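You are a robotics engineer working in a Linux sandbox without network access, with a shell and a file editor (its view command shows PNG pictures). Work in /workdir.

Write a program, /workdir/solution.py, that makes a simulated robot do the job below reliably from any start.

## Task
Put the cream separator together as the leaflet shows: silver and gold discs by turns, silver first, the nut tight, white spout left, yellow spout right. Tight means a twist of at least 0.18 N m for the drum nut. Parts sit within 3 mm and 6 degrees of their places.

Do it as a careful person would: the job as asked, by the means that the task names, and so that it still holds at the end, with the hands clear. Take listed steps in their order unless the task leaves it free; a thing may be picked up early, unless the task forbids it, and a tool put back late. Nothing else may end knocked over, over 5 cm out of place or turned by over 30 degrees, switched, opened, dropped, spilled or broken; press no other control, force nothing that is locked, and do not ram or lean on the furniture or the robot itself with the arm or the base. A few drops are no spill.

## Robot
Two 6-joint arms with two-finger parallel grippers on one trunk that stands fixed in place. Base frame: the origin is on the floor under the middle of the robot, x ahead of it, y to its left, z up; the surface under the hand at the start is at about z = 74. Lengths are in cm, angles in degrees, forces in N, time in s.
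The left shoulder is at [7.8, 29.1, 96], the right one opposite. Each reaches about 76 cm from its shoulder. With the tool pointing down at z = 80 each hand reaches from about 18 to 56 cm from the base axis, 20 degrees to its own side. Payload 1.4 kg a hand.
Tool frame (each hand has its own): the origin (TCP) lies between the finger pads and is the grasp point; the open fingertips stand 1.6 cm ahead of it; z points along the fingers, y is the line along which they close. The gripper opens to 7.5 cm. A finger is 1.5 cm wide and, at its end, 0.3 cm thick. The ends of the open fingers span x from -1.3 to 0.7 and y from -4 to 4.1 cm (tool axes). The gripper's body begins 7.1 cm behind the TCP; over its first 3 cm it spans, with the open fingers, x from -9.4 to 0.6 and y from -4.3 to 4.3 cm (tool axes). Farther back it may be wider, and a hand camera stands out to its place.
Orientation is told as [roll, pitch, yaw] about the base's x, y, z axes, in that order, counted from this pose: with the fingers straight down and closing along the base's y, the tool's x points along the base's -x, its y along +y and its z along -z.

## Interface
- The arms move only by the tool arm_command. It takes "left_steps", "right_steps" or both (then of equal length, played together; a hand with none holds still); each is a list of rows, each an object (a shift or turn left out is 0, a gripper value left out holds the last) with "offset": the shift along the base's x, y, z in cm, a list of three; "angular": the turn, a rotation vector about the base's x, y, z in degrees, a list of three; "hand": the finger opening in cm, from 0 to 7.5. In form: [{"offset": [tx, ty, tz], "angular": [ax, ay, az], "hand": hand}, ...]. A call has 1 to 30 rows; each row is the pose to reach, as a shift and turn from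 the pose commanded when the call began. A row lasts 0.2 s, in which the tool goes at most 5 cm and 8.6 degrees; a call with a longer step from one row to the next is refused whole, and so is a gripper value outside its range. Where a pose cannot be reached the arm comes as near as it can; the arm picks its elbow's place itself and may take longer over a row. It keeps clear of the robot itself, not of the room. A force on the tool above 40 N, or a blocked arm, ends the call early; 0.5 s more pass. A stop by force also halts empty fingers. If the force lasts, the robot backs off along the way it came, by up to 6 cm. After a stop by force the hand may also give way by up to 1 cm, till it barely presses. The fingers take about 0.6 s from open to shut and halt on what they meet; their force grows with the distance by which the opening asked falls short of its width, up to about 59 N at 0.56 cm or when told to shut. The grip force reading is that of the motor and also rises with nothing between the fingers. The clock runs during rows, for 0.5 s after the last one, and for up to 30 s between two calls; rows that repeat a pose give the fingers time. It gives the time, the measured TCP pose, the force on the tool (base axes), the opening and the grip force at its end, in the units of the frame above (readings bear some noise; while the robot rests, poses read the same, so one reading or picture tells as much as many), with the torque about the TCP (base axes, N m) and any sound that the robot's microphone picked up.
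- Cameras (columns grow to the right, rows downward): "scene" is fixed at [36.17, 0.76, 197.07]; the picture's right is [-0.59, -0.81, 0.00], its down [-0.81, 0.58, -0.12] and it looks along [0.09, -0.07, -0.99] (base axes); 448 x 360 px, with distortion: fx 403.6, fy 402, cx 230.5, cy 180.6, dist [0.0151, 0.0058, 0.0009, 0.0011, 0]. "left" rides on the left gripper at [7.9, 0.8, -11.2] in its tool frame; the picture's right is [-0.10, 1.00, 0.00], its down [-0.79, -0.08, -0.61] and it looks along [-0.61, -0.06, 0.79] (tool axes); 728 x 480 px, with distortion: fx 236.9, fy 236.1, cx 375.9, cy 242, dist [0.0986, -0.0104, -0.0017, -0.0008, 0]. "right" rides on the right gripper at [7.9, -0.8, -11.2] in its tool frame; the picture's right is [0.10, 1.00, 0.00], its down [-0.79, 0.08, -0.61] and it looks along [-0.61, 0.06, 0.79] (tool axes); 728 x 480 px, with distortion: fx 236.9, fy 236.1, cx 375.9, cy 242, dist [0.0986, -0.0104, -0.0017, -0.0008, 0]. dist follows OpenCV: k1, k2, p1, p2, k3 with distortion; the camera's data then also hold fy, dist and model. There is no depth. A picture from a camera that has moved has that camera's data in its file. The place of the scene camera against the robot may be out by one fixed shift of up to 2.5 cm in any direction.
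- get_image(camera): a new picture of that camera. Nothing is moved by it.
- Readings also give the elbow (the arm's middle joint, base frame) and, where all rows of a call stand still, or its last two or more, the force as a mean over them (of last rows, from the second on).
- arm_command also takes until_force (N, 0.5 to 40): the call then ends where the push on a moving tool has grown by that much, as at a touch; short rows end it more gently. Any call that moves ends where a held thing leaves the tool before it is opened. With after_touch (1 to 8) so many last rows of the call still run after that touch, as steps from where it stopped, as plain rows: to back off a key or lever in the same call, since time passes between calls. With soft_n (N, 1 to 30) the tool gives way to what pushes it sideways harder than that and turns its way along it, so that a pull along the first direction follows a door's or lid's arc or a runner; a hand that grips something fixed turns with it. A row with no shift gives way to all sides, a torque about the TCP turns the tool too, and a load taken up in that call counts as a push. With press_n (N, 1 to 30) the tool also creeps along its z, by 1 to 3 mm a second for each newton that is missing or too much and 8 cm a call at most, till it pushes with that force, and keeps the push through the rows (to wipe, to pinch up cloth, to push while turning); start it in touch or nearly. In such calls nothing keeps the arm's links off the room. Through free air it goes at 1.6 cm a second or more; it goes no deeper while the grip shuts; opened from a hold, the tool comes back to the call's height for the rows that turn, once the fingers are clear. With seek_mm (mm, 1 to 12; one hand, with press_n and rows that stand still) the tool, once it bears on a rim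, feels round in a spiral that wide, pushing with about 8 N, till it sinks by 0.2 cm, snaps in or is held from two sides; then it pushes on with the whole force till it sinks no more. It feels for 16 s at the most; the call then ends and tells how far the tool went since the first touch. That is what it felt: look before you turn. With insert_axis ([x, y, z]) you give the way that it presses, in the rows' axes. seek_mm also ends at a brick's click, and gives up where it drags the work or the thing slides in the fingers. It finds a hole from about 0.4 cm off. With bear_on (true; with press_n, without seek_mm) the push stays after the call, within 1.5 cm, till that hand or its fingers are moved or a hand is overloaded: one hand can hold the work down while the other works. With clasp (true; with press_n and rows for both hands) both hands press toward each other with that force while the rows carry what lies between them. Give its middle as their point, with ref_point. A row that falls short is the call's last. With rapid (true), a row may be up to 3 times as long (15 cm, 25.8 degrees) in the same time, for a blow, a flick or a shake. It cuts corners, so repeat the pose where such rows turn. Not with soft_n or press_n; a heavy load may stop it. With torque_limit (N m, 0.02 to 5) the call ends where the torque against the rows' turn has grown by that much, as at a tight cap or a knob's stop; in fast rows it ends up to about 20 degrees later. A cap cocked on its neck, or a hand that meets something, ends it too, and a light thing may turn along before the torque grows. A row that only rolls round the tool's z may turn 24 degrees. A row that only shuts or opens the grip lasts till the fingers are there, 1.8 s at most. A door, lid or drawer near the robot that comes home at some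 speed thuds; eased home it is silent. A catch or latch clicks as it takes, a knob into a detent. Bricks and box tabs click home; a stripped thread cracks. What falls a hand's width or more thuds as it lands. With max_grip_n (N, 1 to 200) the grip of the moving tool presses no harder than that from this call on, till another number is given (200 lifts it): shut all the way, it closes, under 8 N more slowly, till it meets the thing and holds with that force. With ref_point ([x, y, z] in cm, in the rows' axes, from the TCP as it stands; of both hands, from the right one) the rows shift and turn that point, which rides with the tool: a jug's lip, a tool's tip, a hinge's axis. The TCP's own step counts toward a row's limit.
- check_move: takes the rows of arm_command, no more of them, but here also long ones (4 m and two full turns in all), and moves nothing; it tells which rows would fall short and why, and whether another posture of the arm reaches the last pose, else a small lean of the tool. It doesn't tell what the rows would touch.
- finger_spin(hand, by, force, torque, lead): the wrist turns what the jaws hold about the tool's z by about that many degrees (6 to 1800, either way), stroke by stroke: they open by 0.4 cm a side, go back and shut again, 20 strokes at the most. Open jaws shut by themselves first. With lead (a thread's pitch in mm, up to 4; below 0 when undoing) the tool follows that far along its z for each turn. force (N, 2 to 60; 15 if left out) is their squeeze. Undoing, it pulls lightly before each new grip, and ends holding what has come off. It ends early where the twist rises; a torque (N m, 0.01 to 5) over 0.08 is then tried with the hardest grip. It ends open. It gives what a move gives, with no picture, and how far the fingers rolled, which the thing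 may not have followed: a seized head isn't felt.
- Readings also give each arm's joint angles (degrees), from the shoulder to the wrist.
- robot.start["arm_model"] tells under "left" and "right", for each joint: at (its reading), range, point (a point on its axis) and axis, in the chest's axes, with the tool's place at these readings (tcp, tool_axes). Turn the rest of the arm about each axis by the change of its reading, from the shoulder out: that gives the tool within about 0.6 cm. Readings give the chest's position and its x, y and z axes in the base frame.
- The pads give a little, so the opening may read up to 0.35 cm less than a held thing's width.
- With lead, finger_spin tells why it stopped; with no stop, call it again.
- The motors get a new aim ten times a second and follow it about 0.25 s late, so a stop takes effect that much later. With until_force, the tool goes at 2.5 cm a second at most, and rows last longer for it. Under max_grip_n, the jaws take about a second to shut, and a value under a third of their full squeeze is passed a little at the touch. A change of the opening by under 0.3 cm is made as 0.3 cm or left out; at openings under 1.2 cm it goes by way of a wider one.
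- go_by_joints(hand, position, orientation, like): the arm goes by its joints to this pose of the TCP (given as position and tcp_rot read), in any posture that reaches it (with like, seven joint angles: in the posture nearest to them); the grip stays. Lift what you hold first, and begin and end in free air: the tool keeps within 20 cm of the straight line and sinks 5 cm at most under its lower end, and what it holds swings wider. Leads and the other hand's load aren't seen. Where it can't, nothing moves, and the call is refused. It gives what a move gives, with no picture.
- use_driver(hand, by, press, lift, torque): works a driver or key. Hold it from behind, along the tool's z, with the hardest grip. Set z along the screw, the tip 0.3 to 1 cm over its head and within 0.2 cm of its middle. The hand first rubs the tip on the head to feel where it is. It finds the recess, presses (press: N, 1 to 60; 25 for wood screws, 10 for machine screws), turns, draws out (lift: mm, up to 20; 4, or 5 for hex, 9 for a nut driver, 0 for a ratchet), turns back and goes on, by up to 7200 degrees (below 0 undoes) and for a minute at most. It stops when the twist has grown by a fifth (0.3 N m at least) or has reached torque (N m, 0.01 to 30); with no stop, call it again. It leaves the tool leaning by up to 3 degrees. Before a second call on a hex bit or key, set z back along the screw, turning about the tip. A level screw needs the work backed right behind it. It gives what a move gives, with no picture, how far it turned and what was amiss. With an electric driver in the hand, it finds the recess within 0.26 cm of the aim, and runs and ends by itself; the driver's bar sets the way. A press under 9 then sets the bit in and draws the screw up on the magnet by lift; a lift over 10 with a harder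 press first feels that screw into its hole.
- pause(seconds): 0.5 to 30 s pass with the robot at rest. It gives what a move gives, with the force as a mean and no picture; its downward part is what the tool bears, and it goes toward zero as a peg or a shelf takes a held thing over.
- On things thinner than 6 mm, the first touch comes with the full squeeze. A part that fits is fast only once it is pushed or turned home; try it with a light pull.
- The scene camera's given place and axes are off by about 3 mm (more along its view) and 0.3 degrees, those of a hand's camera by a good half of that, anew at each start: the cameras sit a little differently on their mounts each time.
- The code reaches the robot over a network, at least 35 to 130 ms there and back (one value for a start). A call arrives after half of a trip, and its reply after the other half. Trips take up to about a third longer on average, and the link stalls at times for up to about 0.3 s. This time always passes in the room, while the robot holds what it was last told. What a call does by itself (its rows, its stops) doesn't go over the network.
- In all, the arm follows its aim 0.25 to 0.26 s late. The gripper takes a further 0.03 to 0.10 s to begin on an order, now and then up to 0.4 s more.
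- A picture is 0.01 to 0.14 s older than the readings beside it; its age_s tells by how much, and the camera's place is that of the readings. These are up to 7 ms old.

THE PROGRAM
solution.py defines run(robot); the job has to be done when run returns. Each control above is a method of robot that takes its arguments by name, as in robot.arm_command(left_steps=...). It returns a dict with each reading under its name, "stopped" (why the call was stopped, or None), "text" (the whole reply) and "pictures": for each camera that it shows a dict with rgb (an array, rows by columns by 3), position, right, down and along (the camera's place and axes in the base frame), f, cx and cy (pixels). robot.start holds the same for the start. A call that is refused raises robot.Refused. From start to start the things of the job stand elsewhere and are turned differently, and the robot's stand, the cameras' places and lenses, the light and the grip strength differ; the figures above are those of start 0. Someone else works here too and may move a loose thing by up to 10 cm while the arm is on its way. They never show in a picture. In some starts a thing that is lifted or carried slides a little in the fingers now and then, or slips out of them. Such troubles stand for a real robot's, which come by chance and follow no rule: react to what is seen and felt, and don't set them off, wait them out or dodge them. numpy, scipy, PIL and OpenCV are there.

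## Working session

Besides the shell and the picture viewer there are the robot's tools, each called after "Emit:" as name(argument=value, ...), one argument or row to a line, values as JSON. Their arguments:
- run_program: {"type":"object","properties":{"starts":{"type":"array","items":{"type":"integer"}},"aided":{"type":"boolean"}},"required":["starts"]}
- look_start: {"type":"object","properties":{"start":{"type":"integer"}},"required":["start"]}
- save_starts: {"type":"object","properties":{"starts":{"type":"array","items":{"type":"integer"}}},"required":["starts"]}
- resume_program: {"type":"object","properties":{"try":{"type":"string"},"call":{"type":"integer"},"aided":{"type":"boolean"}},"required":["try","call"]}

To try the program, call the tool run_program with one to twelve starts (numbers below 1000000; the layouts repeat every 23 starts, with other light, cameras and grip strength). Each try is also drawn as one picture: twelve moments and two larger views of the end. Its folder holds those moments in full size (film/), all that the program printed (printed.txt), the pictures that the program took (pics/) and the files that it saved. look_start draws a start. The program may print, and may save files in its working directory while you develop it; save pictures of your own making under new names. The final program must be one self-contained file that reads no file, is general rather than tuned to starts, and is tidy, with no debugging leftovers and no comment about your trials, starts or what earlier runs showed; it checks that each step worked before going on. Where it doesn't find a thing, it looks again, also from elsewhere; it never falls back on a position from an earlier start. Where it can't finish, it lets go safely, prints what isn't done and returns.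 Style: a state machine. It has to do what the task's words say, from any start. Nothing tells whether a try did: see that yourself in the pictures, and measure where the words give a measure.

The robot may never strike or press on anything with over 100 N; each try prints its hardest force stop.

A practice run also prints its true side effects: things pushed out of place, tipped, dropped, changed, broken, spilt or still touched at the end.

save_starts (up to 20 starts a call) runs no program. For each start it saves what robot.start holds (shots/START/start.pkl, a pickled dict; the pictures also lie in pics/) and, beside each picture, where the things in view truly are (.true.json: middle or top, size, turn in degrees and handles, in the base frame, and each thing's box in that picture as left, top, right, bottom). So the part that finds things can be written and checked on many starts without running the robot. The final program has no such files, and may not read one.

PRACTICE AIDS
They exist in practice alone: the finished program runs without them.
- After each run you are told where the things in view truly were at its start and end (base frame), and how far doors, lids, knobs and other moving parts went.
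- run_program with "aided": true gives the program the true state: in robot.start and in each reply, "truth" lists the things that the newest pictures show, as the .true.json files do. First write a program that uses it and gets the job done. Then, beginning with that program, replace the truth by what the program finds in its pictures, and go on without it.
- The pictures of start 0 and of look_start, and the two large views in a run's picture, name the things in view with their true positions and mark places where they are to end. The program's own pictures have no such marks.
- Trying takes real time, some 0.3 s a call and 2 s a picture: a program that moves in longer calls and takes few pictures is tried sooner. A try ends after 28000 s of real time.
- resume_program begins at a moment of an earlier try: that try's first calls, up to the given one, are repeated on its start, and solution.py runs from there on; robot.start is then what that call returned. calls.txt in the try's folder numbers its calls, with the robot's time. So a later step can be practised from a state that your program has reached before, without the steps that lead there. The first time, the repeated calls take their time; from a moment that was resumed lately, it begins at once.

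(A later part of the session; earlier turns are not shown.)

Emit:
run_program(
  starts=[127,128,129,130,131,132,133,134,135,136,137,138],
  aided=true,
)

```text
start 127: the program ran to its end; ended at 1710 s after 998 calls; force stops 0; side effects: none; picture: runs/054_start127/film.png
truly, at the start (base frame, cm): cream separator stand middle [53.9, -6.2, 79.9], turned -118.0 degrees; drum foot middle [36.7, 12.4, 79.6], turned -151.0 degrees; silver cone disc middle [45.8, 36.5, 76.9], turned -87.0 degrees; gold cone disc middle [36.6, 44.7, 76.9], turned -87.0 degrees; silver cone disc middle [63.8, 18.3, 76.9], turned -87.0 degrees; gold cone disc middle [54.5, 37.1, 76.9], turned -87.0 degrees; silver cone disc middle [54.0, 45.7, 76.9], turned -87.0 degrees; gold cone disc middle [46.4, 27.8, 76.9], turned -87.0 degrees; silver cone disc middle [63.2, 27.3, 76.9], turned -87.0 degrees; gold cone disc middle [45.3, 45.2, 76.9], turned -87.0 degrees; silver cone disc middle [55.1, 28.4, 76.9], turned -87.0 degrees; blue neck disc middle [32.7, 24.9, 76.1], turned -171.0 degrees; drum hood middle [52.8, 17.6, 78.4], turned -87.0 degrees; white milk spout middle [39.5, -50.3, 77.6], turned -90.0 degrees; yellow cream spout middle [51.5, -33.5, 77.1], turned -90.0 degrees; float chamber middle [69.8, -28.1, 76.8], turned 174.0 degrees
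truly, at the end (base frame, cm): cream separator stand middle [40.1, -8.9, 79.9], turned -89.0 degrees; drum foot middle [37.1, -8.9, 88.8], turned 176.0 degrees; drum hood middle [37.1, -8.9, 88.6], turned -129.0 degrees; white milk spout middle [37.0, -5.0, 87.8], turned -89.0 degrees; yellow cream spout middle [37.2, -12.8, 92.2], turned -89.0 degrees; float chamber middle [37.2, -8.9, 95.8], turned -151.0 degrees; milk tank middle [37.3, -8.8, 101.3], turned 4.0 degrees; milk stopper middle [37.2, -8.8, 103.5], turned -50.0 degrees; drum nut middle [37.1, -8.9, 92.9], turned -72.0 degrees; spout drying board middle [53.0, -42.2, 75.6], turned -90.0 degrees; disc drying board middle [50.0, 31.0, 76.1], turned -87.0 degrees
stand at [36.76 -8.68 74.11] 0.92 goal [37. -9.] strokes 5
carry: the left arm was stopped on its way: stopped in row 20 (left hand): the held thing left the tool; the commanded pose is now the measured one
refound silver [48.06  2.44 74.11] [0.02 0.01 1.  ] from [46.22 -0.52 96.58]
tight 18 strokes, free 0.04, twist 0.40, h 18.20
The cream separator is put together.
calls 998 pics 217 cpu 229 MB 274

start 128: the program ran to its end; ended at 1482 s after 877 calls; force stops 0; side effects: none; picture: runs/054_start128/film.png
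truly, at the start (base frame, cm): cream separator stand middle [52.0, -7.1, 79.9], turned -179.0 degrees; drum foot middle [41.6, 14.4, 79.6], turned 82.0 degrees; silver cone disc middle [45.7, 33.8, 76.9], turned -90.0 degrees; gold cone disc middle [37.0, 42.5, 76.9], turned -90.0 degrees; silver cone disc middle [62.5, 14.5, 76.9], turned -90.0 degrees; gold cone disc middle [54.4, 33.8, 76.9], turned -90.0 degrees; silver cone disc middle [54.4, 42.5, 76.9], turned -90.0 degrees; gold cone disc middle [45.7, 25.1, 76.9], turned -90.0 degrees; silver cone disc middle [62.5, 23.5, 76.9], turned -90.0 degrees; gold cone disc middle [45.7, 42.5, 76.9], turned -90.0 degrees; silver cone disc middle [54.4, 25.1, 76.9], turned -90.0 degrees; blue neck disc middle [31.1, 24.1, 76.0], turned 89.0 degrees; drum hood middle [52.9, 10.9, 78.4], turned -103.0 degrees; white milk spout middle [39.6, -54.7, 77.6], turned 83.0 degrees; yellow cream spout middle [49.5, -33.2, 77.1], turned -91.0 degrees; float chamber middle [71.7, -38.5, 76.7], turned -98.0 degrees
truly, at the end (base frame, cm): cream separator stand middle [41.8, -8.9, 79.9], turned -90.0 degrees; drum foot middle [38.8, -8.9, 88.8], turned 85.0 degrees; drum hood middle [38.8, -8.9, 88.6], turned -140.0 degrees; white milk spout middle [38.8, -5.1, 87.8], turned -90.0 degrees; yellow cream spout middle [38.9, -12.7, 92.2], turned -90.0 degrees; float chamber middle [39.0, -8.8, 95.8], turned -56.0 degrees; red float middle [39.2, -8.8, 96.1], turned -99.0 degrees; milk tank middle [39.0, -8.9, 101.3], turned 25.0 degrees; milk stopper middle [38.9, -8.9, 103.5], turned -50.0 degrees; drum nut middle [38.8, -8.9, 92.9], turned -140.0 degrees; spout drying board middle [50.9, -41.8, 75.6], turned -91.0 degrees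; disc drying board middle [49.5, 28.0, 76.1], turned -90.0 degrees
stand at [39.07 -8.56 73.95] -0.43 goal [37.5 -9. ] strokes 3
tight 18 strokes, free 0.04, twist 0.40, h 18.20
The cream separator is put together.
calls 877 pics 187 cpu 225 MB 275

start 129: the program ran to its end; ended at 1565 s after 899 calls; force stops 0; side effects: none; picture: runs/054_start129/film.png
truly, at the start (base frame, cm): cream separator stand middle [53.9, 0.1, 79.9], turned -63.0 degrees; drum foot middle [27.7, 17.3, 79.6], turned 143.0 degrees; silver cone disc middle [40.7, 38.8, 76.9], turned -90.0 degrees; gold cone disc middle [32.0, 47.5, 76.9], turned -90.0 degrees; silver cone disc middle [57.5, 19.5, 76.9], turned -90.0 degrees; gold cone disc middle [49.4, 38.8, 76.9], turned -90.0 degrees; silver cone disc middle [49.4, 47.5, 76.9], turned -90.0 degrees; gold cone disc middle [40.7, 30.1, 76.9], turned -90.0 degrees; silver cone disc middle [57.5, 28.5, 76.9], turned -90.0 degrees; gold cone disc middle [40.7, 47.5, 76.9], turned -90.0 degrees; silver cone disc middle [49.4, 30.1, 76.9], turned -90.0 degrees; blue neck disc middle [27.6, 30.7, 76.2], turned -18.0 degrees; drum hood middle [47.9, 18.5, 78.4], turned -157.0 degrees; white milk spout middle [34.9, -44.0, 77.6], turned -90.0 degrees; yellow cream spout middle [50.5, -27.1, 77.1], turned -87.0 degrees; float chamber middle [66.8, -28.0, 76.8], turned 167.0 degrees
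truly, at the end (base frame, cm): cream separator stand middle [37.4, -5.5, 79.9], turned -89.0 degrees; drum foot middle [34.4, -5.6, 88.8], turned 86.0 degrees; drum hood middle [34.4, -5.6, 88.6], turned 167.0 degrees; white milk spout middle [34.4, -1.8, 87.8], turned -89.0 degrees; yellow cream spout middle [34.4, -9.5, 92.2], turned -89.0 degrees; float chamber middle [34.3, -5.7, 95.8], turned -151.0 degrees; red float middle [34.3, -5.6, 96.1], turned 3.0 degrees; milk tank middle [34.4, -5.7, 101.3], turned -122.0 degrees; milk stopper middle [34.3, -5.7, 103.5], turned -50.0 degrees; drum nut middle [34.4, -5.6, 92.9], turned 60.0 degrees; disc drying board middle [44.5, 33.0, 76.1], turned -90.0 degrees; spout drying board middle [48.4, -35.9, 75.6], turned -90.0 degrees
stand at [34.44 -5.19 74.15] 0.40 goal [34.  -5.5] strokes 5
tight 18 strokes, free 0.04, twist 0.42, h 18.20
The cream separator is put together.
calls 899 pics 190 cpu 219 MB 271

start 130: the program ran to its end; ended at 1568 s after 931 calls; force stops 0; side effects: none; picture: runs/054_start130/film.png
truly, at the start (base frame, cm): cream separator stand middle [56.2, -8.7, 79.9], turned 97.0 degrees; drum foot middle [35.0, 10.4, 79.6], turned -7.0 degrees; silver cone disc middle [45.0, 34.0, 76.9], turned -85.0 degrees; gold cone disc middle [35.6, 42.0, 76.9], turned -85.0 degrees; silver cone disc middle [63.2, 16.1, 76.9], turned -85.0 degrees; gold cone disc middle [53.6, 34.7, 76.9], turned -85.0 degrees; silver cone disc middle [52.9, 43.4, 76.9], turned -85.0 degrees; gold cone disc middle [45.6, 25.3, 76.9], turned -85.0 degrees; silver cone disc middle [62.5, 25.1, 76.9], turned -85.0 degrees; gold cone disc middle [44.3, 42.7, 76.9], turned -85.0 degrees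; silver cone disc middle [54.3, 26.0, 76.9], turned -85.0 degrees; blue neck disc middle [31.0, 25.0, 76.0], turned -19.0 degrees; drum hood middle [47.0, 12.4, 78.4], turned -133.0 degrees; white milk spout middle [38.5, -49.2, 77.6], turned -90.0 degrees; yellow cream spout middle [53.7, -25.8, 77.1], turned 1.0 degrees; float chamber middle [73.4, -29.7, 76.6], turned 155.0 degrees
truly, at the end (base frame, cm): cream separator stand middle [40.8, -8.5, 79.9], turned -91.0 degrees; drum foot middle [37.8, -8.4, 88.8], turned -6.0 degrees; drum hood middle [37.7, -8.4, 88.6], turned -171.0 degrees; white milk spout middle [37.8, -4.6, 87.8], turned -91.0 degrees; yellow cream spout middle [37.6, -12.2, 92.2], turned -90.0 degrees; float chamber middle [37.6, -8.3, 95.8], turned -171.0 degrees; red float middle [37.6, -8.3, 96.1], turned -58.0 degrees; milk tank middle [37.7, -8.3, 101.3], turned -30.0 degrees; milk stopper middle [37.7, -8.3, 103.5], turned -42.0 degrees; drum nut middle [37.8, -8.4, 92.9], turned 44.0 degrees; spout drying board middle [52.0, -41.0, 75.6], turned -90.0 degrees; disc drying board middle [49.2, 28.5, 76.1], turned -85.0 degrees
stand at [37.33 -8.6  74.2 ] -1.15 goal [37. -9.] strokes 5
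tight 17 strokes, free 0.05, twist 0.41, h 18.20
The cream separator is put together.
calls 931 pics 194 cpu 212 MB 276

start 131: the program ran to its end; ended at 1789 s after 992 calls; force stops 0; side effects: none; picture: runs/054_start131/film.png
truly, at the start (base frame, cm): cream separator stand middle [56.6, -3.1, 79.9], turned -88.0 degrees; drum foot middle [34.4, 16.0, 79.6], turned 17.0 degrees; silver cone disc middle [46.3, 37.1, 76.9], turned -102.0 degrees; gold cone disc middle [39.5, 47.4, 76.9], turned -102.0 degrees; silver cone disc middle [58.8, 14.8, 76.9], turned -102.0 degrees; gold cone disc middle [54.8, 35.3, 76.9], turned -102.0 degrees; silver cone disc middle [56.5, 43.9, 76.9], turned -102.0 degrees; gold cone disc middle [44.5, 28.6, 76.9], turned -102.0 degrees; silver cone disc middle [60.6, 23.6, 76.9], turned -102.0 degrees; gold cone disc middle [48.0, 45.6, 76.9], turned -102.0 degrees; silver cone disc middle [53.0, 26.8, 76.9], turned -102.0 degrees; blue neck disc middle [30.7, 30.8, 76.1], turned -2.0 degrees; drum hood middle [49.7, 17.4, 78.4], turned 123.0 degrees; white milk spout middle [30.1, -50.2, 77.6], turned 92.0 degrees; yellow cream spout middle [46.1, -27.6, 77.1], turned -93.0 degrees; float chamber middle [61.1, -28.5, 76.8], turned -173.0 degrees
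truly, at the end (base frame, cm): cream separator stand middle [37.4, -5.7, 79.9], turned -87.0 degrees; drum foot middle [34.4, -5.9, 88.8], turned 2.0 degrees; drum hood middle [34.4, -5.9, 88.6], turned 118.0 degrees; white milk spout middle [30.6, -6.0, 87.8], turned 4.0 degrees; yellow cream spout middle [34.7, -9.7, 92.2], turned -88.0 degrees; float chamber middle [34.6, -5.9, 95.8], turned -132.0 degrees; red float middle [34.6, -6.0, 96.1], turned -38.0 degrees; milk tank middle [34.6, -5.8, 101.3], turned -130.0 degrees; milk stopper middle [34.6, -5.9, 103.5], turned -53.0 degrees; drum nut middle [34.4, -5.9, 92.9], turned 8.0 degrees; spout drying board middle [47.1, -36.4, 75.6], turned -93.0 degrees; disc drying board middle [48.8, 30.7, 76.1], turned -102.0 degrees
stand at [34.16 -6.04 74.43] 2.64 goal [34. -5.] strokes 6
carry: the left arm was stopped on its way: stopped in row 7 (left hand): the held thing left the tool; the commanded pose is now the measured one
refound hood [49.24 11.96 74.88] [0.01 0.   1.  ] from [47.58  6.92 86.58]
pick: the left arm was stopped: stopped in row 6 (left hand): the held thing left the tool; the commanded pose is now the measured one
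refound nut [35.39 41.07 74.92] [0.04 0.03 1.  ] from [35.47 41.02 78.18]
tight 18 strokes, free 0.05, twist 0.39, h 18.20
The cream separator is put together.
calls 992 pics 219 cpu 265 MB 271

start 132: the program ran to its end; ended at 1771 s after 997 calls; force stops 0; side effects: none; picture: runs/054_start132/film.png
truly, at the start (base frame, cm): cream separator stand middle [52.2, -4.5, 79.9], turned -5.0 degrees; drum foot middle [34.3, 15.6, 79.6], turned 52.0 degrees; silver cone disc middle [37.8, 38.6, 76.9], turned -90.0 degrees; gold cone disc middle [29.1, 47.3, 76.9], turned -90.0 degrees; silver cone disc middle [54.6, 19.2, 76.9], turned -90.0 degrees; gold cone disc middle [46.5, 38.5, 76.9], turned -90.0 degrees; silver cone disc middle [46.5, 47.2, 76.9], turned -90.0 degrees; gold cone disc middle [37.8, 29.9, 76.9], turned -90.0 degrees; silver cone disc middle [54.6, 28.2, 76.9], turned -90.0 degrees; gold cone disc middle [37.8, 47.3, 76.9], turned -90.0 degrees; silver cone disc middle [46.5, 29.8, 76.9], turned -90.0 degrees; blue neck disc middle [29.5, 31.9, 76.2], turned 165.0 degrees; drum hood middle [44.5, 21.8, 78.4], turned 97.0 degrees; white milk spout middle [32.4, -48.3, 77.6], turned -91.0 degrees; yellow cream spout middle [44.6, -31.6, 77.1], turned -91.0 degrees; float chamber middle [65.7, -29.0, 76.8], turned 15.0 degrees
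truly, at the end (base frame, cm): cream separator stand middle [37.2, -9.7, 79.9], turned -91.0 degrees; drum foot middle [34.2, -9.6, 88.8], turned -6.0 degrees; drum hood middle [34.1, -9.6, 88.6], turned 50.0 degrees; white milk spout middle [34.3, -5.7, 87.8], turned -91.0 degrees; yellow cream spout middle [34.2, -13.4, 92.2], turned -91.0 degrees; float chamber middle [34.2, -9.6, 95.8], turned 58.0 degrees; red float middle [34.2, -9.5, 96.1], turned -79.0 degrees; milk tank middle [34.2, -9.6, 101.3], turned -109.0 degrees; milk stopper middle [34.2, -9.6, 103.5], turned -61.0 degrees; drum nut middle [34.2, -9.6, 92.9], turned 163.0 degrees; spout drying board middle [46.0, -40.3, 75.6], turned -91.0 degrees; disc drying board middle [41.6, 32.7, 76.1], turned -90.0 degrees
stand at [34.01 -9.45 74.1 ] -1.05 goal [34. -9.] strokes 5
tight 17 strokes, free 0.04, twist 0.41, h 18.20
carry: the right arm was stopped on its way: stopped in row 10 (right hand): the held thing left the tool; the commanded pose is now the measured one
refound plug [ 34.46 -30.46  75.06] [-1.    0.01  0.03] from [ 39.47 -30.96  94.85]
The cream separator is put together.
calls 997 pics 210 cpu 265 MB 271

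start 133: the program ran to its end; ended at 1648 s after 874 calls; force stops 0; side effects: none; picture: runs/054_start133/film.png
truly, at the start (base frame, cm): cream separator stand middle [53.0, -3.7, 79.9], turned -11.0 degrees; drum foot middle [31.3, 20.1, 79.6], turned -23.0 degrees; silver cone disc middle [48.8, 39.9, 76.9], turned -106.0 degrees; gold cone disc middle [42.7, 50.6, 76.9], turned -106.0 degrees; silver cone disc middle [59.8, 16.8, 76.9], turned -106.0 degrees; gold cone disc middle [57.1, 37.5, 76.9], turned -106.0 degrees; silver cone disc middle [59.5, 45.9, 76.9], turned -106.0 degrees; gold cone disc middle [46.4, 31.5, 76.9], turned -106.0 degrees; silver cone disc middle [62.2, 25.5, 76.9], turned -106.0 degrees; gold cone disc middle [51.1, 48.3, 76.9], turned -106.0 degrees; silver cone disc middle [54.8, 29.2, 76.9], turned -106.0 degrees; blue neck disc middle [36.7, 28.6, 76.2], turned -21.0 degrees; drum hood middle [52.3, 20.7, 78.4], turned 81.0 degrees; white milk spout middle [33.5, -44.2, 77.6], turned -90.0 degrees; yellow cream spout middle [45.5, -27.3, 77.1], turned -90.0 degrees; float chamber middle [62.7, -26.2, 76.8], turned -92.0 degrees
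truly, at the end (base frame, cm): cream separator stand middle [37.5, -6.2, 79.9], turned -90.0 degrees; drum foot middle [34.5, -6.2, 88.8], turned -90.0 degrees; blue neck disc middle [34.5, -6.2, 90.1], turned -33.0 degrees; drum hood middle [53.2, 21.6, 78.4], turned 5.0 degrees; white milk spout middle [33.5, -44.2, 77.6], turned -90.0 degrees; yellow cream spout middle [45.5, -27.3, 77.1], turned -90.0 degrees; float chamber middle [62.7, -26.2, 76.8], turned -92.0 degrees; red float middle [29.8, -21.6, 76.1], turned -105.0 degrees; milk tank middle [53.1, -49.5, 79.0], turned 124.0 degrees; milk stopper middle [34.0, -30.0, 80.2], turned -90.0 degrees; drum nut middle [35.9, 42.2, 75.5], turned -69.0 degrees; spout drying board middle [47.0, -36.0, 75.6], turned -90.0 degrees; disc drying board middle [50.9, 33.3, 76.1], turned -106.0 degrees
stand at [34.35 -6.01 74.09] 0.17 goal [34.  -5.5] strokes 5
pick: the neck isn't where it was
refound neck [42.41 26.89 74.98] [-0.01  0.    1.  ] from [36.78 28.67 74.93]
carry: the left arm was stopped on its way: stopped in row 9 (left hand): the held thing left the tool; the commanded pose is now the measured one
refound hood [55.74 -5.01 76.09] [0.02 0.   1.  ] from [48.31  6.37 88.28]
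MISSED hood 0
MISSED hood 1
MISSED hood 2
MISSED hood 3
MISSED hood 4
line_up: the hood doesn't go onto its seat
lower: something is in the way of the hood
search: the hood wasn't found
refound hood [79.29 19.54 75.65] [0.35 0.06 0.93] from [53.11 21.9  77.73]
choose: the hood can't be gripped where it was seen
search: the hood wasn't found
search: the hood wasn't found
refound hood [78.29 25.87 75.88] [0.34 0.08 0.94] from [79.05 19.33 75.48]
choose: the hood can't be gripped where it was seen
Not done: hood, nut, white, yellow, chamber, float, bowl, plug, tightening the nut
calls 874 pics 260 cpu 1998 MB 320

start 134: the program ran to its end; ended at 1557 s after 924 calls; force stops 0; side effects: none; picture: runs/054_start134/film.png
truly, at the start (base frame, cm): cream separator stand middle [55.4, 0.6, 79.9], turned -80.0 degrees; drum foot middle [31.3, 17.6, 79.6], turned -99.0 degrees; silver cone disc middle [41.1, 36.9, 76.9], turned -90.0 degrees; gold cone disc middle [32.5, 45.6, 76.9], turned -90.0 degrees; silver cone disc middle [57.9, 17.6, 76.9], turned -90.0 degrees; gold cone disc middle [49.8, 36.9, 76.9], turned -90.0 degrees; silver cone disc middle [49.9, 45.6, 76.9], turned -90.0 degrees; gold cone disc middle [41.1, 28.2, 76.9], turned -90.0 degrees; silver cone disc middle [57.9, 26.6, 76.9], turned -90.0 degrees; gold cone disc middle [41.2, 45.6, 76.9], turned -90.0 degrees; silver cone disc middle [49.8, 28.2, 76.9], turned -90.0 degrees; blue neck disc middle [28.3, 27.9, 76.2], turned 120.0 degrees; drum hood middle [49.1, 16.0, 78.4], turned 83.0 degrees; white milk spout middle [33.5, -44.2, 77.6], turned -90.0 degrees; yellow cream spout middle [50.8, -20.6, 77.1], turned 91.0 degrees; float chamber middle [66.1, -28.4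, 76.8], turned 21.0 degrees
truly, at the end (base frame, cm): cream separator stand middle [35.9, -3.8, 79.9], turned -88.0 degrees; drum foot middle [32.9, -3.9, 88.8], turned -93.0 degrees; drum hood middle [32.9, -3.9, 88.6], turned 38.0 degrees; white milk spout middle [32.9, -0.1, 87.8], turned -89.0 degrees; yellow cream spout middle [32.9, -7.7, 92.2], turned -89.0 degrees; float chamber middle [32.8, -3.8, 95.8], turned 59.0 degrees; red float middle [32.9, -3.8, 96.1], turned 93.0 degrees; milk tank middle [32.8, -3.8, 101.3], turned -169.0 degrees; milk stopper middle [32.8, -3.7, 103.5], turned -40.0 degrees; drum nut middle [32.9, -3.9, 92.9], turned -156.0 degrees; spout drying board middle [47.0, -36.0, 75.6], turned -90.0 degrees; disc drying board middle [44.9, 31.1, 76.1], turned -90.0 degrees
stand at [32.67 -4.16 74.24] 0.62 goal [34.  -5.5] strokes 4
tight 17 strokes, free 0.03, twist 0.39, h 18.20
pick: the float isn't where it was
refound float [ 41.43 -30.33  74.65] [-0.02 -0.01  1.  ] from [ 35.38 -22.42  74.87]
The cream separator is put together.
calls 924 pics 196 cpu 231 MB 267

start 135: the program ran to its end; ended at 1442 s after 847 calls; force stops 0; side effects: none; picture: runs/054_start135/film.png
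truly, at the start (base frame, cm): cream separator stand middle [53.3, -12.2, 79.9], turned -62.0 degrees; drum foot middle [37.8, 11.1, 79.6], turned 95.0 degrees; silver cone disc middle [43.5, 28.2, 76.9], turned -97.0 degrees; gold cone disc middle [35.9, 37.8, 76.9], turned -97.0 degrees; silver cone disc middle [57.9, 7.0, 76.9], turned -97.0 degrees; gold cone disc middle [52.2, 27.1, 76.9], turned -97.0 degrees; silver cone disc middle [53.2, 35.8, 76.9], turned -97.0 degrees; gold cone disc middle [42.5, 19.5, 76.9], turned -97.0 degrees; silver cone disc middle [59.0, 16.0, 76.9], turned -97.0 degrees; gold cone disc middle [44.6, 36.8, 76.9], turned -97.0 degrees; silver cone disc middle [51.1, 18.5, 76.9], turned -97.0 degrees; blue neck disc middle [28.5, 17.1, 76.2], turned -103.0 degrees; drum hood middle [48.3, 5.4, 78.4], turned 92.0 degrees; white milk spout middle [33.5, -54.2, 77.6], turned -90.0 degrees; yellow cream spout middle [45.5, -37.4, 77.1], turned -90.0 degrees; float chamber middle [61.1, -34.4, 76.8], turned -144.0 degrees
truly, at the end (base frame, cm): cream separator stand middle [37.9, -8.4, 79.9], turned -90.0 degrees; drum foot middle [34.9, -8.4, 88.8], turned 85.0 degrees; drum hood middle [34.8, -8.4, 88.6], turned 66.0 degrees; white milk spout middle [34.8, -4.6, 87.8], turned -90.0 degrees; yellow cream spout middle [34.7, -12.3, 92.2], turned -90.0 degrees; float chamber middle [34.7, -8.5, 95.8], turned -105.0 degrees; red float middle [34.8, -8.4, 96.1], turned 98.0 degrees; milk tank middle [34.7, -8.5, 101.3], turned -56.0 degrees; milk stopper middle [34.7, -8.5, 103.5], turned -31.0 degrees; drum nut middle [34.9, -8.4, 92.9], turned -67.0 degrees; spout drying board middle [47.0, -46.0, 75.6], turned -90.0 degrees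; disc drying board middle [46.6, 22.0, 76.1], turned -97.0 degrees
stand at [34.61 -8.22 74.3 ] 0.05 goal [34.  -8.5] strokes 4
tight 18 strokes, free 0.04, twist 0.51, h 18.20
The cream separator is put together.
calls 847 pics 185 cpu 196 MB 272

start 136: the program ran to its end; ended at 1543 s after 905 calls; force stops 0; side effects: none; picture: runs/054_start136/film.png
truly, at the start (base frame, cm): cream separator stand middle [58.5, -8.5, 79.9], turned -84.0 degrees; drum foot middle [34.2, 19.2, 79.6], turned 72.0 degrees; silver cone disc middle [48.3, 37.2, 76.9], turned -98.0 degrees; gold cone disc middle [40.8, 47.0, 76.9], turned -98.0 degrees; silver cone disc middle [62.3, 15.8, 76.9], turned -98.0 degrees; gold cone disc middle [56.9, 36.0, 76.9], turned -98.0 degrees; silver cone disc middle [58.1, 44.6, 76.9], turned -98.0 degrees; gold cone disc middle [47.1, 28.5, 76.9], turned -98.0 degrees; silver cone disc middle [63.5, 24.7, 76.9], turned -98.0 degrees; gold cone disc middle [49.5, 45.8, 76.9], turned -98.0 degrees; silver cone disc middle [55.7, 27.4, 76.9], turned -98.0 degrees; blue neck disc middle [38.5, 29.7, 76.2], turned -98.0 degrees; drum hood middle [52.0, 12.3, 78.4], turned -52.0 degrees; white milk spout middle [38.1, -49.7, 77.6], turned -93.0 degrees; yellow cream spout middle [50.9, -33.5, 77.1], turned -93.0 degrees; float chamber middle [68.4, -28.8, 76.8], turned 151.0 degrees
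truly, at the end (base frame, cm): cream separator stand middle [40.0, -8.8, 79.9], turned -92.0 degrees; drum foot middle [37.0, -8.7, 88.8], turned -7.0 degrees; drum hood middle [37.0, -8.7, 88.6], turned -91.0 degrees; white milk spout middle [37.2, -4.8, 87.8], turned -92.0 degrees; yellow cream spout middle [37.0, -12.4, 92.2], turned -92.0 degrees; float chamber middle [37.1, -8.6, 95.8], turned -171.0 degrees; red float middle [37.2, -8.6, 96.1], turned 148.0 degrees; milk tank middle [37.1, -8.6, 101.3], turned -25.0 degrees; milk stopper middle [37.1, -8.6, 103.5], turned -45.0 degrees; drum nut middle [37.0, -8.7, 92.9], turned -47.0 degrees; spout drying board middle [52.0, -42.2, 75.6], turned -93.0 degrees; disc drying board middle [51.3, 30.9, 76.1], turned -98.0 degrees
stand at [36.93 -8.54 74.23] -2.15 goal [37. -9.] strokes 6
tight 18 strokes, free 0.05, twist 0.43, h 18.20
The cream separator is put together.
calls 905 pics 195 cpu 211 MB 273

start 137: the program ran to its end; ended at 2186 s after 1203 calls; force stops 0; side effects: none; picture: runs/054_start137/film.png
truly, at the start (base frame, cm): cream separator stand middle [55.0, -5.8, 79.9], turned -69.0 degrees; drum foot middle [42.7, 13.0, 79.6], turned 111.0 degrees; silver cone disc middle [48.3, 34.0, 76.9], turned -96.0 degrees; gold cone disc middle [40.5, 43.5, 76.9], turned -96.0 degrees; silver cone disc middle [63.1, 13.2, 76.9], turned -96.0 degrees; gold cone disc middle [57.0, 33.2, 76.9], turned -96.0 degrees; silver cone disc middle [57.8, 41.8, 76.9], turned -96.0 degrees; gold cone disc middle [47.5, 25.4, 76.9], turned -96.0 degrees; silver cone disc middle [64.0, 22.1, 76.9], turned -96.0 degrees; gold cone disc middle [49.2, 42.7, 76.9], turned -96.0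 degrees; silver cone disc middle [56.1, 24.5, 76.9], turned -96.0 degrees; blue neck disc middle [35.9, 25.6, 76.2], turned -100.0 degrees; drum hood middle [52.2, 14.2, 78.4], turned -96.0 degrees; white milk spout middle [38.5, -49.2, 77.6], turned -90.0 degrees; yellow cream spout middle [50.5, -32.4, 77.1], turned -90.0 degrees; float chamber middle [64.3, -32.3, 76.8], turned 98.0 degrees
truly, at the end (base frame, cm): cream separator stand middle [40.3, -9.5, 79.9], turned -88.0 degrees; yellow cream spout middle [37.3, -13.5, 92.2], turned -89.0 degrees; float chamber middle [37.2, -9.6, 95.8], turned 131.0 degrees; red float middle [49.6, -11.8, 75.3], turned -45.0 degrees; milk tank middle [69.2, -50.9, 79.0], turned -168.0 degrees; milk stopper middle [39.0, -35.0, 80.2], turned -90.0 degrees; spout drying board middle [52.0, -41.0, 75.6], turned -90.0 degrees; disc drying board middle [51.5, 27.9, 76.1], turned -96.0 degrees
stand at [37.19 -9.62 74.43] 1.08 goal [37. -9.] strokes 5
tight 18 strokes, free 0.05, twist 0.38, h 18.20
pick: the float isn't where it was
refound float [ 49.46 -11.7   74.01] [0.02 0.01 1.  ] from [52.25 -6.93 73.81]
search: the float doesn't show from nearby
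search: the float wasn't found
search: the float wasn't found
refound float [ 49.59 -11.83  74.16] [0.01 0.01 1.  ] from [ 49.46 -11.7   74.01]
search: the float doesn't show from nearby
search: the float wasn't found
search: the float wasn't found
refound float [ 49.58 -11.81  74.03] [0.01 0.01 1.  ] from [ 49.59 -11.83  74.16]
search: the float doesn't show from nearby
Not done: float, bowl, plug
calls 1203 pics 336 cpu 321 MB 295

start 138: the program ran to its end; ended at 1539 s after 890 calls; force stops 0; side effects: none; picture: runs/054_start138/film.png
truly, at the start (base frame, cm): cream separator stand middle [55.5, -7.3, 79.9], turned -55.0 degrees; drum foot middle [42.2, 14.5, 79.6], turned -104.0 degrees; silver cone disc middle [45.4, 33.7, 76.9], turned -89.0 degrees; gold cone disc middle [36.5, 42.2, 76.9], turned -89.0 degrees; silver cone disc middle [62.6, 14.8, 76.9], turned -89.0 degrees; gold cone disc middle [54.1, 33.9, 76.9], turned -89.0 degrees; silver cone disc middle [53.9, 42.6, 76.9], turned -89.0 degrees; gold cone disc middle [45.6, 25.0, 76.9], turned -89.0 degrees; silver cone disc middle [62.4, 23.8, 76.9], turned -89.0 degrees; gold cone disc middle [45.2, 42.4, 76.9], turned -89.0 degrees; silver cone disc middle [54.3, 25.2, 76.9], turned -89.0 degrees; blue neck disc middle [31.0, 21.7, 76.0], turned -44.0 degrees; drum hood middle [53.1, 13.4, 78.4], turned 119.0 degrees; white milk spout middle [39.6, -48.8, 77.6], turned -90.0 degrees; yellow cream spout middle [51.7, -32.0, 77.1], turned -90.0 degrees; float chamber middle [70.2, -30.7, 76.8], turned -22.0 degrees
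truly, at the end (base frame, cm): cream separator stand middle [39.6, -7.7, 79.9], turned -91.0 degrees; drum foot middle [36.6, -7.6, 88.8], turned -96.0 degrees; drum hood middle [36.6, -7.7, 88.6], turned 82.0 degrees; white milk spout middle [36.8, -3.7, 87.8], turned -91.0 degrees; yellow cream spout middle [36.7, -11.5, 92.2], turned -91.0 degrees; float chamber middle [36.7, -7.7, 95.8], turned 17.0 degrees; red float middle [36.8, -7.6, 96.1], turned -106.0 degrees; milk tank middle [36.7, -7.6, 101.3], turned 22.0 degrees; milk stopper middle [36.7, -7.6, 103.5], turned -49.0 degrees; drum nut middle [36.6, -7.6, 92.9], turned -166.0 degrees; spout drying board middle [53.2, -40.7, 75.6], turned -90.0 degrees; disc drying board middle [49.3, 28.0, 76.1], turned -89.0 degrees
stand at [36.64 -7.27 74.26] -1.52 goal [37. -7.] strokes 5
tight 19 strokes, free 0.05, twist 0.38, h 18.20
The cream separator is put together.
calls 890 pics 192 cpu 206 MB 269
```

```bash
cd /workdir; ls; wc -l src/*.py; ls runs | tail -20; cat dev/mk.sh
```

```text
__pycache__
dev
old
pics
runs
shots
solution.py
src
start0
tmp
   115 src/00_head.py
   391 src/10_vision.py
   113 src/20_parts.py
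   272 src/30_arm.py
   333 src/40_survey.py
   284 src/50_plan.py
   789 src/60_job.py
  2297 total
053_start119
053_start120
053_start121
053_start122
053_start123
053_start124
053_start125
053_start126
054_start127
054_start128
054_start129
054_start130
054_start131
054_start132
054_start133
054_start134
054_start135
054_start136
054_start137
054_start138
#!/bin/bash
# mk.sh 'python lines'
cat /workdir/src/*.py /workdir/dev/rec.py > /workdir/solution.py; echo "$1" >> /workdir/solution.py; python3 -m py_compile /workdir/solution.py
```

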